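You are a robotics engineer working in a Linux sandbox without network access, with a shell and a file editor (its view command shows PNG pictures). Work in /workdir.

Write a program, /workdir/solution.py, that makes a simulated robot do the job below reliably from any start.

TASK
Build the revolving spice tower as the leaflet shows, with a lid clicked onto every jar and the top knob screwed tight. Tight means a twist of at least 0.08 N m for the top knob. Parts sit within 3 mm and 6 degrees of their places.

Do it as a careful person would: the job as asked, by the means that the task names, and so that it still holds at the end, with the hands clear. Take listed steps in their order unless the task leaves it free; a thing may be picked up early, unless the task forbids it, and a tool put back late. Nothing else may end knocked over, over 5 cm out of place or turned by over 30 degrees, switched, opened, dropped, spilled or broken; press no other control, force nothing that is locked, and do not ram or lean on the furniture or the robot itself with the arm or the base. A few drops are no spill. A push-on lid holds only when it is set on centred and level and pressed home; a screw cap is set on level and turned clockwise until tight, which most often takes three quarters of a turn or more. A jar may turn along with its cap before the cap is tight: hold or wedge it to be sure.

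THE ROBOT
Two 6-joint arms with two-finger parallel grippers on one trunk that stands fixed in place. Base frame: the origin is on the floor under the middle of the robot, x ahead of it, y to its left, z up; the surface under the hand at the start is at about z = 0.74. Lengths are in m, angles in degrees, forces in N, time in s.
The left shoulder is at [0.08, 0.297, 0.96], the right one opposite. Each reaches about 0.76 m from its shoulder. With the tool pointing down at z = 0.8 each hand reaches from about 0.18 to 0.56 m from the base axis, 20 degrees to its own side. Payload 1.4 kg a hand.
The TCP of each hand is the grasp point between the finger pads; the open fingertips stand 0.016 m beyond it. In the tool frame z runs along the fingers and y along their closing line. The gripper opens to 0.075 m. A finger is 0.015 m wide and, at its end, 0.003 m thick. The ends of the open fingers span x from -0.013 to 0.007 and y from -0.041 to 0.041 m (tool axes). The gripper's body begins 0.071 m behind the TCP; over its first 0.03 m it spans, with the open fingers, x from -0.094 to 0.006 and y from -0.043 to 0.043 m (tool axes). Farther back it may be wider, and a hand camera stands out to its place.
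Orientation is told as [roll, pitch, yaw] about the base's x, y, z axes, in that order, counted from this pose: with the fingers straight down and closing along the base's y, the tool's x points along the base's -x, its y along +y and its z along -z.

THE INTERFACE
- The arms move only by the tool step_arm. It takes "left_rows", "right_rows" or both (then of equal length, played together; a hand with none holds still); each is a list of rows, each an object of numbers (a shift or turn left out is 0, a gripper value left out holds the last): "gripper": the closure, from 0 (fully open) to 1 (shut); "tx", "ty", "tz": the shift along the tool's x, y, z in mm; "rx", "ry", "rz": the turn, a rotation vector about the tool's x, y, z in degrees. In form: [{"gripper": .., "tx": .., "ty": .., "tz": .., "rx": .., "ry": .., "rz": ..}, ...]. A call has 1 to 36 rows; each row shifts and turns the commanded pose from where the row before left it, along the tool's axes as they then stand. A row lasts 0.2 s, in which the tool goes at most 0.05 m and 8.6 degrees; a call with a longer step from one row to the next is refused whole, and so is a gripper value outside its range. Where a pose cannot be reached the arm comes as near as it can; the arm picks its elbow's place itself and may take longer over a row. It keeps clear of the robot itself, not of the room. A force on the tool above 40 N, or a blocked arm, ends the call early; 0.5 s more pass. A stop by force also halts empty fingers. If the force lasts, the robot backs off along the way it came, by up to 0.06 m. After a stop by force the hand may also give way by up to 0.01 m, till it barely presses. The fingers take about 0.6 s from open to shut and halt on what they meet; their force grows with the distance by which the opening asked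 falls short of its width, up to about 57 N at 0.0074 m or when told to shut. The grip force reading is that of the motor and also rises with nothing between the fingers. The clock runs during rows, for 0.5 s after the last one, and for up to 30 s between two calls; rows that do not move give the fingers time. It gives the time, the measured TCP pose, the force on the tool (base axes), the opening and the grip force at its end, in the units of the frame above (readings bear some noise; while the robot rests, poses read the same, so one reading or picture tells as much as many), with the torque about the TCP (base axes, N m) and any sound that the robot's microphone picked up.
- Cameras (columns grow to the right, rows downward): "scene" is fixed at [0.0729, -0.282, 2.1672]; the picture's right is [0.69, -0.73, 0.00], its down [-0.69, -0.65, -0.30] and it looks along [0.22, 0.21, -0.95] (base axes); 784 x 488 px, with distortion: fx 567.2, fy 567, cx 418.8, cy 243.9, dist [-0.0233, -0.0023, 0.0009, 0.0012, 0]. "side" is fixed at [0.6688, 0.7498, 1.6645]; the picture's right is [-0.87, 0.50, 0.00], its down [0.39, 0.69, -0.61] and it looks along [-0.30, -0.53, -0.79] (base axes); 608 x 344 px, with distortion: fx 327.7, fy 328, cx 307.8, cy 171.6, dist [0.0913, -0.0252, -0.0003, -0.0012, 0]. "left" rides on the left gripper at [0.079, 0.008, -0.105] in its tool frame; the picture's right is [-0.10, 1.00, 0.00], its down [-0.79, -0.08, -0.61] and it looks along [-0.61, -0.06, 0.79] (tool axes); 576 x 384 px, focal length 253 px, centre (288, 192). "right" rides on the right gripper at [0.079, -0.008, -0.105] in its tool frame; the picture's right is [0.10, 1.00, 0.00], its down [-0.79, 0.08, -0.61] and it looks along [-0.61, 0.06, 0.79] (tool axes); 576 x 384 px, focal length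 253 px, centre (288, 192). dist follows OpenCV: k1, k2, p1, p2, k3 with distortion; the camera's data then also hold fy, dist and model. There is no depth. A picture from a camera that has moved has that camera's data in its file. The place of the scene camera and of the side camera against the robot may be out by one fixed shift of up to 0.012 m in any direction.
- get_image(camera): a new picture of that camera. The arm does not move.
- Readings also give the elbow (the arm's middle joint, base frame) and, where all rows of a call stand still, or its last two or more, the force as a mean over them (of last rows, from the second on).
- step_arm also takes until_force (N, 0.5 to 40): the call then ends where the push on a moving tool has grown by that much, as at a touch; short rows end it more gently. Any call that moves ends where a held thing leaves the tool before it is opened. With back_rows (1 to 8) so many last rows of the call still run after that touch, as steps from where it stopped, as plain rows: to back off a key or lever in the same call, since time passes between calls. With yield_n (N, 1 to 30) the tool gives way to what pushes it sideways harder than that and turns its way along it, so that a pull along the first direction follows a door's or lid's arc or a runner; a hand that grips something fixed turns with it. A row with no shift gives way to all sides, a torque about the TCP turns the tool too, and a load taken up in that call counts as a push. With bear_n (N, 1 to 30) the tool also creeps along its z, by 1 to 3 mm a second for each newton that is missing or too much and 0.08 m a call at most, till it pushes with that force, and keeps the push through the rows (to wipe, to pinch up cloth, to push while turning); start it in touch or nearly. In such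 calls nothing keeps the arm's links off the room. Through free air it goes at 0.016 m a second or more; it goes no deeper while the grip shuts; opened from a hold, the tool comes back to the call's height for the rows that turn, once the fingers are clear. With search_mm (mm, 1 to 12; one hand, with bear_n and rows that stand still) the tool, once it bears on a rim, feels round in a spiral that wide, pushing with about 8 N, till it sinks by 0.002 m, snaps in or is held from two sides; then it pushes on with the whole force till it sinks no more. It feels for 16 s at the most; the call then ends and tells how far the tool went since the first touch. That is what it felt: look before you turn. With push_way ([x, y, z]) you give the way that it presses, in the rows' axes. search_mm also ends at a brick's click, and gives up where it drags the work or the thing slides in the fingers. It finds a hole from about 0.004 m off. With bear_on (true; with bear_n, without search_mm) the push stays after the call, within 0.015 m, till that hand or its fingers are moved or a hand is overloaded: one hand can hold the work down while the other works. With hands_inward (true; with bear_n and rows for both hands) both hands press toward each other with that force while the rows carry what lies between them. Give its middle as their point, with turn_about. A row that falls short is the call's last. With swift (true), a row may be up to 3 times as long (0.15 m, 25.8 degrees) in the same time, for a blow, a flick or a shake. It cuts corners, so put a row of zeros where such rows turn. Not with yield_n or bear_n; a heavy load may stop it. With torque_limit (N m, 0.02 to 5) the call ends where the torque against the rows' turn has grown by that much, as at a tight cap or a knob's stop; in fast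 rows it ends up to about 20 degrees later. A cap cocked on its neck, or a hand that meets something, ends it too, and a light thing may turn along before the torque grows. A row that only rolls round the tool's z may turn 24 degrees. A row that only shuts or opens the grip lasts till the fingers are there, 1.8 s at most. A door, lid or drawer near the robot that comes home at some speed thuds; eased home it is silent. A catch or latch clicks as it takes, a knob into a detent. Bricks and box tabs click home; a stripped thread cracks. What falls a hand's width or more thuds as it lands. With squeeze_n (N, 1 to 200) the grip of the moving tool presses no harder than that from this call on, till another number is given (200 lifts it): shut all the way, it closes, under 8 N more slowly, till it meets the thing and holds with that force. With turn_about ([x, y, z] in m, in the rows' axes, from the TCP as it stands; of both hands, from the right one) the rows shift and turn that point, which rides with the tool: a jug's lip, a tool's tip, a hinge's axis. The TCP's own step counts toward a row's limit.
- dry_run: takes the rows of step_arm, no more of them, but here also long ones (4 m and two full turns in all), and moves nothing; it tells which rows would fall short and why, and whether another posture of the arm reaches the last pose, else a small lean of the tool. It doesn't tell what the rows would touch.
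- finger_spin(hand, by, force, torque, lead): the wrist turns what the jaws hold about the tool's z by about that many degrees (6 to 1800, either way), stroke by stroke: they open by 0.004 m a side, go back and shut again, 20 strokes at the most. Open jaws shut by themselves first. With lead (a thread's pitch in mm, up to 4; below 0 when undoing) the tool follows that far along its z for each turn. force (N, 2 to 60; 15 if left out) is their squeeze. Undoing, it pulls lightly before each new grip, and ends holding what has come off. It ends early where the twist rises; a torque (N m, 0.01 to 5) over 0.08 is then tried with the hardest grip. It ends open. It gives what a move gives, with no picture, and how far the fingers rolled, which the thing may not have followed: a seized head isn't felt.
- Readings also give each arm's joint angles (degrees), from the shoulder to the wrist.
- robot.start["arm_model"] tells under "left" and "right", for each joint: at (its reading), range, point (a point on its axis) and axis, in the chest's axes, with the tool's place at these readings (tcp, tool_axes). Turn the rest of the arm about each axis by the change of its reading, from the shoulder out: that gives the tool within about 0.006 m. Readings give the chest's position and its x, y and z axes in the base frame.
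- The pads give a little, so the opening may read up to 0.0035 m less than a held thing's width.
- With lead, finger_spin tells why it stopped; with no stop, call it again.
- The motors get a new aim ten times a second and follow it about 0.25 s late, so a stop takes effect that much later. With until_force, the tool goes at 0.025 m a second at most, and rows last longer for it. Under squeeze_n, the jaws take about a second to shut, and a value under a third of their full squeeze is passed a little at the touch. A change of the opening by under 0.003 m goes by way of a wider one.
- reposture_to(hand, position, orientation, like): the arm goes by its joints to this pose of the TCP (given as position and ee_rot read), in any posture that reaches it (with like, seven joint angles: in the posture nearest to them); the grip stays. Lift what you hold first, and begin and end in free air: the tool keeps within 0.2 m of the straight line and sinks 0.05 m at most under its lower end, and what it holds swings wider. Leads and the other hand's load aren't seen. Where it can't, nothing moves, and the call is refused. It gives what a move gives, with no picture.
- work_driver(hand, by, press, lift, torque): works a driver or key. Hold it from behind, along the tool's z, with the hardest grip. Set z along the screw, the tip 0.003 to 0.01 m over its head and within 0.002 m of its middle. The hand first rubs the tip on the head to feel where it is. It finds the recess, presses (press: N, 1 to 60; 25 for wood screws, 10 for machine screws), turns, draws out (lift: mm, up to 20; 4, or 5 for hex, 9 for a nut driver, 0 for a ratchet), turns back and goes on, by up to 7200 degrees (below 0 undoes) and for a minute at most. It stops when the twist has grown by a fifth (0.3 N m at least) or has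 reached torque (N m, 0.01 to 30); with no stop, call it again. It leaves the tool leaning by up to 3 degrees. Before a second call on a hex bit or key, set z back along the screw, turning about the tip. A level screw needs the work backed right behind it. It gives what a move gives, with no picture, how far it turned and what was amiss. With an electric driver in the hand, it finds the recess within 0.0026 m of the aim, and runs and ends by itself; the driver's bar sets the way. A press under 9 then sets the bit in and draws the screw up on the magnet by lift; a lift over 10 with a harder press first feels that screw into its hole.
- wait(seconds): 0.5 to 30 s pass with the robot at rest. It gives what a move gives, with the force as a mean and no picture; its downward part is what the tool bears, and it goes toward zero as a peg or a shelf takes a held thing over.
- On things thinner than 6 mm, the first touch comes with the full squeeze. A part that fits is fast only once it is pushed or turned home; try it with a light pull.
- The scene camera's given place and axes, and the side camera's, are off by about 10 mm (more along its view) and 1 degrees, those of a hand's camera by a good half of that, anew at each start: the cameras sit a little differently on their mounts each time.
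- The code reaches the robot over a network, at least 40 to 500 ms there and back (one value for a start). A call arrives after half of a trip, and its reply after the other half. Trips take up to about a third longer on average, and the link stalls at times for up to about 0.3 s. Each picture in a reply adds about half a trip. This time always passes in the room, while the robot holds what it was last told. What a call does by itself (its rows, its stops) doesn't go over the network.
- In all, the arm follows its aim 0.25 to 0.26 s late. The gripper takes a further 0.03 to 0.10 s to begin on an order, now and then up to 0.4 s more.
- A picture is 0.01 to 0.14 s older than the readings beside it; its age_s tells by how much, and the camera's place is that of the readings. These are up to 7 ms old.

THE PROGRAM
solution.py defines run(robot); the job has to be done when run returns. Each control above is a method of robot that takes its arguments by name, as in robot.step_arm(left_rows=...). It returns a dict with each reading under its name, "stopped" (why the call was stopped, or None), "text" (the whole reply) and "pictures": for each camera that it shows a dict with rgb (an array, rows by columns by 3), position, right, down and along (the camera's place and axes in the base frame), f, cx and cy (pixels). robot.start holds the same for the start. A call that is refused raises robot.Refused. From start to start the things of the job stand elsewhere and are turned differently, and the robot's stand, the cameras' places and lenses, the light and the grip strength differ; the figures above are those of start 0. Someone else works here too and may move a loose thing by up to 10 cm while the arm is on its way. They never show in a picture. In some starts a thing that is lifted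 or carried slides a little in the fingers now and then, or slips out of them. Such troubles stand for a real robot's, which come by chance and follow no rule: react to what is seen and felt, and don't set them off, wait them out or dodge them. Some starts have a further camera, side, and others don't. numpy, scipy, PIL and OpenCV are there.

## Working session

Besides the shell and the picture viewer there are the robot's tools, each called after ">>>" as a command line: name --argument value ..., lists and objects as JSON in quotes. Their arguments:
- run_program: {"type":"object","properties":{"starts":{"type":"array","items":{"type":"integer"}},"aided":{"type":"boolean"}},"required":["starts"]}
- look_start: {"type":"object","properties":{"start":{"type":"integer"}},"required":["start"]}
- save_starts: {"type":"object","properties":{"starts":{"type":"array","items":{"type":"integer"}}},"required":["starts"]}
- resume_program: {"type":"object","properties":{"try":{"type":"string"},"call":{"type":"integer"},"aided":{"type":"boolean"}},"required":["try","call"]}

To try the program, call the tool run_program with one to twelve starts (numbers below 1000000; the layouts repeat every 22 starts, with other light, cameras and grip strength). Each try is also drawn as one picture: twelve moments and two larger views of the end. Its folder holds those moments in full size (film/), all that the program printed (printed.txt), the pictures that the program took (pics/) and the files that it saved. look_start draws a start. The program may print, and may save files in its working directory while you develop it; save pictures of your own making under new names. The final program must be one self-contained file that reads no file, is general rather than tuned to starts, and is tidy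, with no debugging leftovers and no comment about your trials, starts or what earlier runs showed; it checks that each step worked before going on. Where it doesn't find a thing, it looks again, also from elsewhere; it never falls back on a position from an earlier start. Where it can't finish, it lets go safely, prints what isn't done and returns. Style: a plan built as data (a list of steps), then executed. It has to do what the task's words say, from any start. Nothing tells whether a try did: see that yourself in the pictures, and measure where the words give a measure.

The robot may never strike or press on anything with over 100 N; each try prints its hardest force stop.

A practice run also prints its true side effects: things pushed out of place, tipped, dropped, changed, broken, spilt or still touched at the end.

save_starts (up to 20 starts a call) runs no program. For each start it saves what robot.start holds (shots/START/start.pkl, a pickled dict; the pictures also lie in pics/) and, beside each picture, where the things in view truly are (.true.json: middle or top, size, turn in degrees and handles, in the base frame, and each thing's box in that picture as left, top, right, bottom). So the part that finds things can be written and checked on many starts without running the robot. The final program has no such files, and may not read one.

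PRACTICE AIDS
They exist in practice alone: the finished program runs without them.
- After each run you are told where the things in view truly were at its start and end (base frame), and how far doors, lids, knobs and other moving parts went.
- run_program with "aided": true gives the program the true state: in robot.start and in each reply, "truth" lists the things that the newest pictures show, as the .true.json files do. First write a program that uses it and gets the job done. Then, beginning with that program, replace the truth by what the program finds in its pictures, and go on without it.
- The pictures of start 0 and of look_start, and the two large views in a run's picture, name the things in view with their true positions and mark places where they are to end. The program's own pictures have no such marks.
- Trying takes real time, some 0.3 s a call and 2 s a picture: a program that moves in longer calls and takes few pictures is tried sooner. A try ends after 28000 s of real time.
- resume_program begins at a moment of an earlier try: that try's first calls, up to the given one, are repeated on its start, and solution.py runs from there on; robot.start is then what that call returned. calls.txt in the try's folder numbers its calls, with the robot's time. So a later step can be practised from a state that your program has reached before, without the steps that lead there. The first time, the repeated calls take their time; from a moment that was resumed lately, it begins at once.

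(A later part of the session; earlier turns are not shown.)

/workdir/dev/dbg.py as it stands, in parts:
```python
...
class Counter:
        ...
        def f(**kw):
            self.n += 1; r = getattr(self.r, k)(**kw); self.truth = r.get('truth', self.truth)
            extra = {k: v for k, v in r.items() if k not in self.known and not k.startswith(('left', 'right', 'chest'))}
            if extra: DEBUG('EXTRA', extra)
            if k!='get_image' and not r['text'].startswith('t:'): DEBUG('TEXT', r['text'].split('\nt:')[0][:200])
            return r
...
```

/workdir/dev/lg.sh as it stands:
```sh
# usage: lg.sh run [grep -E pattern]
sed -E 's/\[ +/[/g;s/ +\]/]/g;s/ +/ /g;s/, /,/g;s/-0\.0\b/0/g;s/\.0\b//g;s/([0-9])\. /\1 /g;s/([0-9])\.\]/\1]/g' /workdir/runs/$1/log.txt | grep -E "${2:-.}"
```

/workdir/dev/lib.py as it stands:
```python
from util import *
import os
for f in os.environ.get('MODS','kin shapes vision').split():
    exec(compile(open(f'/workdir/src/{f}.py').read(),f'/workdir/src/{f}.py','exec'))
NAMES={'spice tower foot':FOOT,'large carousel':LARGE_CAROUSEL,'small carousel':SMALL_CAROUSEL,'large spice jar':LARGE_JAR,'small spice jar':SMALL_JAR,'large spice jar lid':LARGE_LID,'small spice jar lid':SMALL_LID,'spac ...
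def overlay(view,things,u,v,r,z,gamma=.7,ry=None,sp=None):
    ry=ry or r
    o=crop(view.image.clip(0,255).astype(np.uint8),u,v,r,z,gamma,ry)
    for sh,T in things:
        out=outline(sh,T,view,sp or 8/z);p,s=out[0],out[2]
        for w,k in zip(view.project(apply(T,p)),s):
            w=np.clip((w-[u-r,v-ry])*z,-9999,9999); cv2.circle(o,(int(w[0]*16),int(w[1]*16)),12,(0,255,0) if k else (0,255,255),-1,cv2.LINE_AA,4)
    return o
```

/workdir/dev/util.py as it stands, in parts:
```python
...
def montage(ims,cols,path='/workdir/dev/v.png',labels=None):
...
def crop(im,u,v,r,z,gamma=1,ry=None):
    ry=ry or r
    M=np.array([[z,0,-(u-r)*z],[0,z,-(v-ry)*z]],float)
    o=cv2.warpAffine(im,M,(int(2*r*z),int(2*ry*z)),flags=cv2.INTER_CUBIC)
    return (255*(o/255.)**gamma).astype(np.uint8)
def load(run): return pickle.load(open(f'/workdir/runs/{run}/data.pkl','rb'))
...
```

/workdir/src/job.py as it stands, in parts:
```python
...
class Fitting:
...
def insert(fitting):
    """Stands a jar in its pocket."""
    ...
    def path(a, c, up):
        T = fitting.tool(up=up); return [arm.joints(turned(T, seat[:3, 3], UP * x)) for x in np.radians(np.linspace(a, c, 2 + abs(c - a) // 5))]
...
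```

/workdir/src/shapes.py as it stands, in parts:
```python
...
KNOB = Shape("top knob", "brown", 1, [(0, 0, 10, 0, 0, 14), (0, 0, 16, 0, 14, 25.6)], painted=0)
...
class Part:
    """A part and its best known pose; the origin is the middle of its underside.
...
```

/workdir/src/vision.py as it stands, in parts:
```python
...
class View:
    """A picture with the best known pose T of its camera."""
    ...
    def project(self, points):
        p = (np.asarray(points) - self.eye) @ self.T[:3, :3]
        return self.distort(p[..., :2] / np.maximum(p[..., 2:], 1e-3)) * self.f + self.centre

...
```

```bash
cd /workdir && bash dev/lg.sh 017_start25 | tail -34 | grep -v "^ " | cut -c1-130; cat runs/017_start25/printed.txt | tail -5; python - <<'E'
import sys;sys.path.insert(0,'/workdir/dev')
from util import *
fs=['017_start3/s0208_ab*','017_start3/s0253_ab*','017_start25/s0171_above*','017_start25/s0197_knob*','017_start25/s0433_knob*','017_start25/s059*_knob*']
fs=[glob.glob('/workdir/runs/'+f)[0] for f in fs]
montage([np.array(Image.open(f))[50:480,370:770] for f in fs],3,labels=[f[18:] for f in fs])
E
```

```text
498 knob 0.644 [-2.62 -0.26 1.57]
508 turn 20 [1.51 -0.46 2.41] [0.06,-0.03,0.07] [-2.6,-2.6,-0.8] 32.9
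511 turn 20 [0.98 -0.79 2.53] [0.01,0.02,0.04] [-1.6,-4.8,-0.5] 32.9
513 knob 0.677 [-3.56 0.17 1.32]
524 turn 21 [1.28 -0.64 1.34] [-0.01,0.03,0.1] [-1.8,-2.1,0.5] 32.5
526 turn 21 [0.68 -0.69 1.18] [0.02,-0.01,0.03] [-1.9,-3.7,0.2] 32.5
529 knob 0.667 [-3.8 0.04 1.04]
529 truth spice tower foot [0.44,0.039,0.838] -90 0 [0.749,0.927]
540 turn 22 [1.2 -0.5 2.14] [0.03,-0.04,0.07] [-1.8,-3.4,0.5] 32.5
542 turn 22 [0.7 -0.77 1.72] [0.05,-0.02,0.08] [-4.1,-6.8,-0.5] 32.5
545 knob 0.651 [-3.32 0.06 0.71]
556 turn 23 [1.17 -0.39 1.69] [0.05,-0.02,0.09] [-3.5,-3.9,0.4] 32.5
558 turn 23 [0.7 -0.75 1.69] [-0.14,0.03,0.08] [-1.3,-3.1,0.3] 32.5
560 knob 0.646 [-3 -0.02 0.41]
571 turn 24 [1.69 -0.89 1.72] [0.06,-0.07,0.05] [-4.6,-4.6,0.4] 32.5
574 turn 24 [1.04 -1.14 1.51] [0.13,-0.06,0.16] [-2.3,-5.4,-0.9] 32.5
576 knob 0.531 [-3.61 -0.33 -0]
576 truth spice tower foot [0.44,0.039,0.838] -90 0 [0.749,0.927]
587 turn 25 [6.66 -9.31 2.26] [0.07,-0.04,0.19] [-0.4,-4.1,0.2] 30.4
590 turn 25 [-6.17 -20.77 1.74] [0.07,-0.03,0.06] [-0.3,-5.9,-0.3] 28
592 knob 0.178 [-0.25 -1.08 3.39]
592 Traceback (most recent call last):
SystemExit
```

View /workdir/dev/v.png

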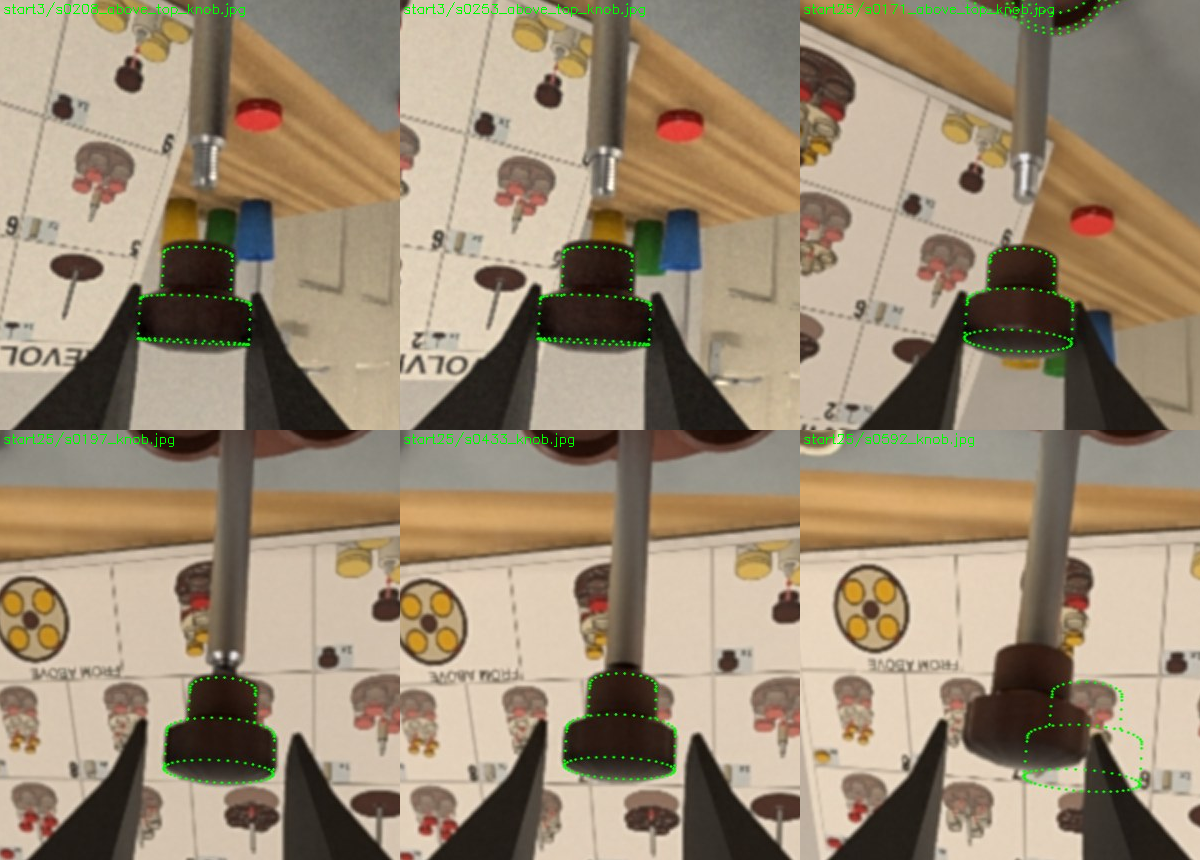

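```bash
cd /workdir && ls runs/017_start22/pics | grep png | tail -5 | tr '\n' ' '; tail -22 runs/017_start22/calls.txt | cut -c1-150; grep -n -E "^ *1(3[0-9]|4[0-9]|5[0-9]) " runs/017_start24/calls.txt | cut -c1-100 | head -30; ls runs/017_start24/film runs/017_start22/film | tr '\n' ' '
```

```text
332_left.png 336_left.png 341_left.png 343_left.png 345_left.png 280 653.8 s get_image
281 656.3 s step_arm
282 658.7 s step_arm
283 660.7 s step_arm
284 664.0 s step_arm
285 665.6 s step_arm
286 667.1 s step_arm
287 668.5 s step_arm
288 670.5 s step_arm
289 670.9 s get_image
290 685.1 s step_arm
291 686.4 s step_arm
292 686.8 s get_image
293 689.9 s step_arm
294 691.2 s step_arm
295 693.9 s step_arm
296 700.2 s step_arm
297 700.7 s get_image
298 704.5 s step_arm
299 704.9 s get_image
300 708.2 s step_arm
301 708.6 s get_image
130:130 274.5 s step_arm
131:131 275.9 s step_arm
132:132 278.1 s step_arm
133:133 281.1 s step_arm
134:134 283.3 s step_arm
135:135 284.5 s step_arm
136:136 284.6 s get_image
137:137 292.2 s step_arm
138:138 293.0 s reposture_to
139:139 300.6 s step_arm
140:140 301.6 s step_arm
141:141 301.7 s get_image
142:142 304.3 s step_arm
143:143 305.8 s step_arm
144:144 308.4 s step_arm
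145:145 311.0 s step_arm
146:146 311.1 s get_image
147:147 312.9 s step_arm
148:148 314.9 s step_arm
149:149 316.5 s step_arm
150:150 318.7 s step_arm
151:151 320.9 s step_arm
152:152 321.9 s step_arm
153:153 322.9 s step_arm
154:154 324.7 s step_arm
155:155 324.8 s get_image
156:156 333.4 s step_arm
157:157 334.1 s step_arm
158:158 334.9 s reposture_to
159:159 342.0 s step_arm
runs/017_start22/film: 00_0s.png 01_19s.png 02_55s.png 03_84s.png 04_130s.png 05_165s.png 06_226s.png 07_282s.png 08_348s.png 09_434s.png 10_570s.png 11_709s.png  runs/017_start24/film: 00_0s.png 01_17s.png 02_38s.png 03_69s.png 04_112s.png 05_134s.png 06_170s.png 07_201s.png 08_262s.png 09_325s.png 10_367s.png 11_428s.png 
```

```bash
cd /workdir && ls runs/017_start24/pics | grep png | tail -25 | head -6| tr '\n' ' '; python - <<'E'
import sys;sys.path.insert(0,'/workdir/dev')
from util import *
f24=sorted(glob.glob('/workdir/runs/017_start24/pics/*png'))[-22]
fs=['/workdir/runs/017_start22/pics/336_left.png','/workdir/runs/017_start22/pics/341_left.png',f24]
ims=[cv2.resize(np.array(Image.open(f).convert('RGB'))[40:290,160:410],None,fx=2,fy=2,interpolation=cv2.INTER_CUBIC) for f in fs]
im=np.array(Image.open('/workdir/runs/017_start22/film/11_709s.png').convert('RGB'));print(im.shape)
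montage(ims,3,labels=[f[18:] for f in fs])
E
```

```text
171_right.png 177_right.png 187_right.png 194_left.png 201_left.png 203_left.png (400, 640, 3)
```

View /workdir/dev/v.png

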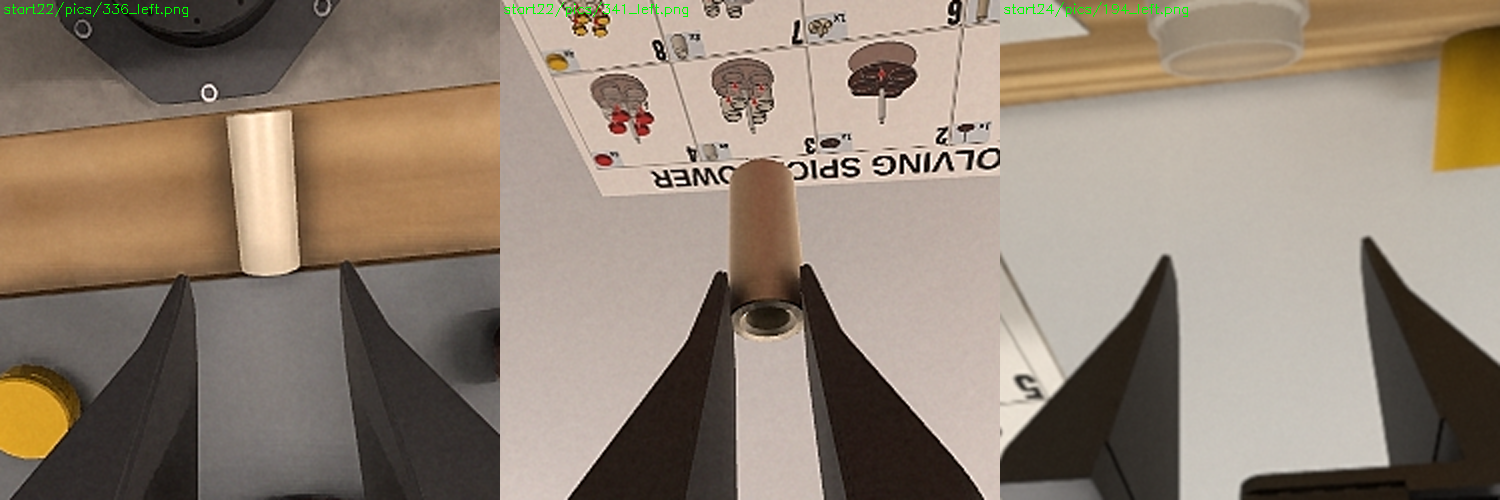

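```bash
cd /workdir && bash dev/lg.sh 017_start24 | grep -A4 "^343 hover"; bash dev/lg.sh 017_start22 | grep -A2 "hover spacer"; for r in runs/01[67]_start{22,23,32,24}; do [ -f $r/log.txt ] && bash dev/lg.sh $(basename $r) | grep -A1 " revolve " | grep -v '^--' | paste - - | awk '{printf "%s %.0f>%s(%.2f) ", substr($3,1,1),$4,$NF,$8}' | cut -c1-230; echo; done; python - <<'E'
import json,glob,numpy as np
for s in range(22):
    T={}
    for f in glob.glob(f'/workdir/shots/{s}/pics/*.true.json'):
        d=json.load(open(f));d=d if isinstance(d,list) else d['things']
        for t in d: T[tuple(t['centre'])]=t
    o=[]
    for c,t in T.items():
        r=min(np.hypot(c[0]-.06,c[1]-y) for y in(.3,-.3))
        n=t['name'].replace('spice jar','j').replace('large ','L').replace('small ','S')
        if r>.675: o.append('%s %.3f%s'%(n,r,'/t%d'%t['tilt'] if t['tilt']>3 else ''))
        if c[0]<.25: o.append('near %s %.2f,%.2f%s'%(n,c[0],c[1],'/t%d'%t['tilt'] if t['tilt']>3 else ''))
        if 'foot' in n: ft=c[:2]
        if 'knob' in n: kn=t['size']
    print(s,len(T),ft,'; '.join(o))
print(kn)
E
```

```text
343 hover large jar 0.763 [-2.46 -0.59 0.44]
346 descend [[-1.6,2.3,-1]]
347 grip 0 40
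350 FORGET large jar [0.79 0.34 0.74]
350 TROUBLE the fingers missed the large jar 10 ['proceed','fetch','pick']
686 hover spacer tube 0.872 [-3.36 0.47 1.01]
690 descend [[0,1.6,-1.9]]
691 grip 19.8 22
l 84>-12.1](0.82) l -99>13.7](0.74) r -105>7.8](0.59) 

l -26>7.5](0.74) r -97>3.1](0.66) r -110>15](0.59) l -68>8.8](0.65) l 81>0.5](0.36) l 94>-20](0.49) l 110>-19.7](0.62) 

l 87>-0.9](0.73) l 91>-13.4](0.55) l 104>-13.9](0.29) 

l 84>-8.3](0.71) l 101>-14.1](0.56) l 110>-14](0.55) r 79>-14](0.68) l -55>14.2](0.64) r 55>-13.6](0.68) l -55>13](0.64) r 56>-13.9](0.68) l -55>14.3](0.64) r 55>-15.5](0.70) l -54>15.8](0.65) r 53>-12](0.69) l -57>14.5](0.64) r 5

l 89>-2.3](0.80) l -106>11](0.72) r -110>17.6](0.66) l -82>16.9](0.68) 

l 88>-6.2](0.74) l -103>12.5](0.68) r -103>13.6](0.62) l 93>-16.9](0.54) l 106>-17.2](0.55) 

l 82>-13.6](0.69) r -105>20.7](0.61) r -21>14.2](0.62) l -75>10.7](0.66) l -40>10.1](0.66) 

0 16 (0.49, 0.09) 
1 16 (0.49, 0.09) 
2 16 (0.569, 0.034) Lj 0.735
3 16 (0.44, 0.04) near Lj 0.21,0.06; near Lj 0.23,0.20; near Lj 0.24,0.29/t15; near Sj 0.23,-0.08; near spacer tube 0.23,-0.14; near Lj lid 0.23,0.38
4 16 (0.56, -0.026) 
5 16 (0.54, -0.01) Sj 0.707
6 16 (0.54, -0.06) Lj 0.683
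7 16 (0.526, 0.044) 
8 16 (0.54, -0.06) Lj lid 0.681
9 16 (0.54, 0.04) Lj lid 0.680
10 16 (0.44, 0.14) near Sj 0.23,0.22
11 16 (0.54, 0.04) 
12 16 (0.526, -0.107) 
13 16 (0.428, 0.229) near Lj 0.23,0.34; near Lj 0.23,0.54; near Sj 0.24,0.19; near Sj 0.24,-0.08/t19; near Lj lid 0.22,0.46
14 16 (0.59, -0.11) Lj 0.699; Sj 0.676/t19; Lj lid 0.727
15 16 (0.608, -0.124) 
16 16 (0.54, 0.09) 
17 16 (0.563, -0.069) Lj lid 0.686
18 16 (0.49, -0.06) 
19 16 (0.54, -0.06) Lj lid 0.705
20 16 (0.507, -0.032) Lj lid 0.697
21 16 (0.54, -0.06) Traceback (most recent call last):
  File "<stdin>", line 16, in <module>
NameError: name 'kn' is not defined. Did you mean: 'n'?
```

```bash
cd /workdir && ls runs | tail -7
cat > dev/k1.py <<'E'
import os;os.environ['MODS']='kin shapes vision calibration survey finder arm space grasps'
from lib import *
from scipy.optimize import least_squares
run='017_start25';st=pickle.load(open(f'/workdir/runs/{run}/knob.pkl','rb'));a=st['arms']['right']
fs=sorted(glob.glob(f'/workdir/runs/{run}/pics/*_right.png'));fs=fs[-28:-25]+fs[-8:-7]
ims=[]
for f in fs:
    j=json.load(open(f[:-3]+'json'));j['rgb']=np.array(Image.open(f).convert('RGB'))
    v=View('right',j,a['gains']);v.T=a['mount'];p=Part(KNOB,a['hold'])
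    u=v.project(p.middle);ims.append(crop(j['rgb'],u[0],u[1]-(70 if f==fs[0] else 0),48,4,.45))
montage(ims,4)
E
cd dev && python k1.py
```

```text
016_start32
017_start22
017_start23
017_start24
017_start25
017_start3
017_start32
```

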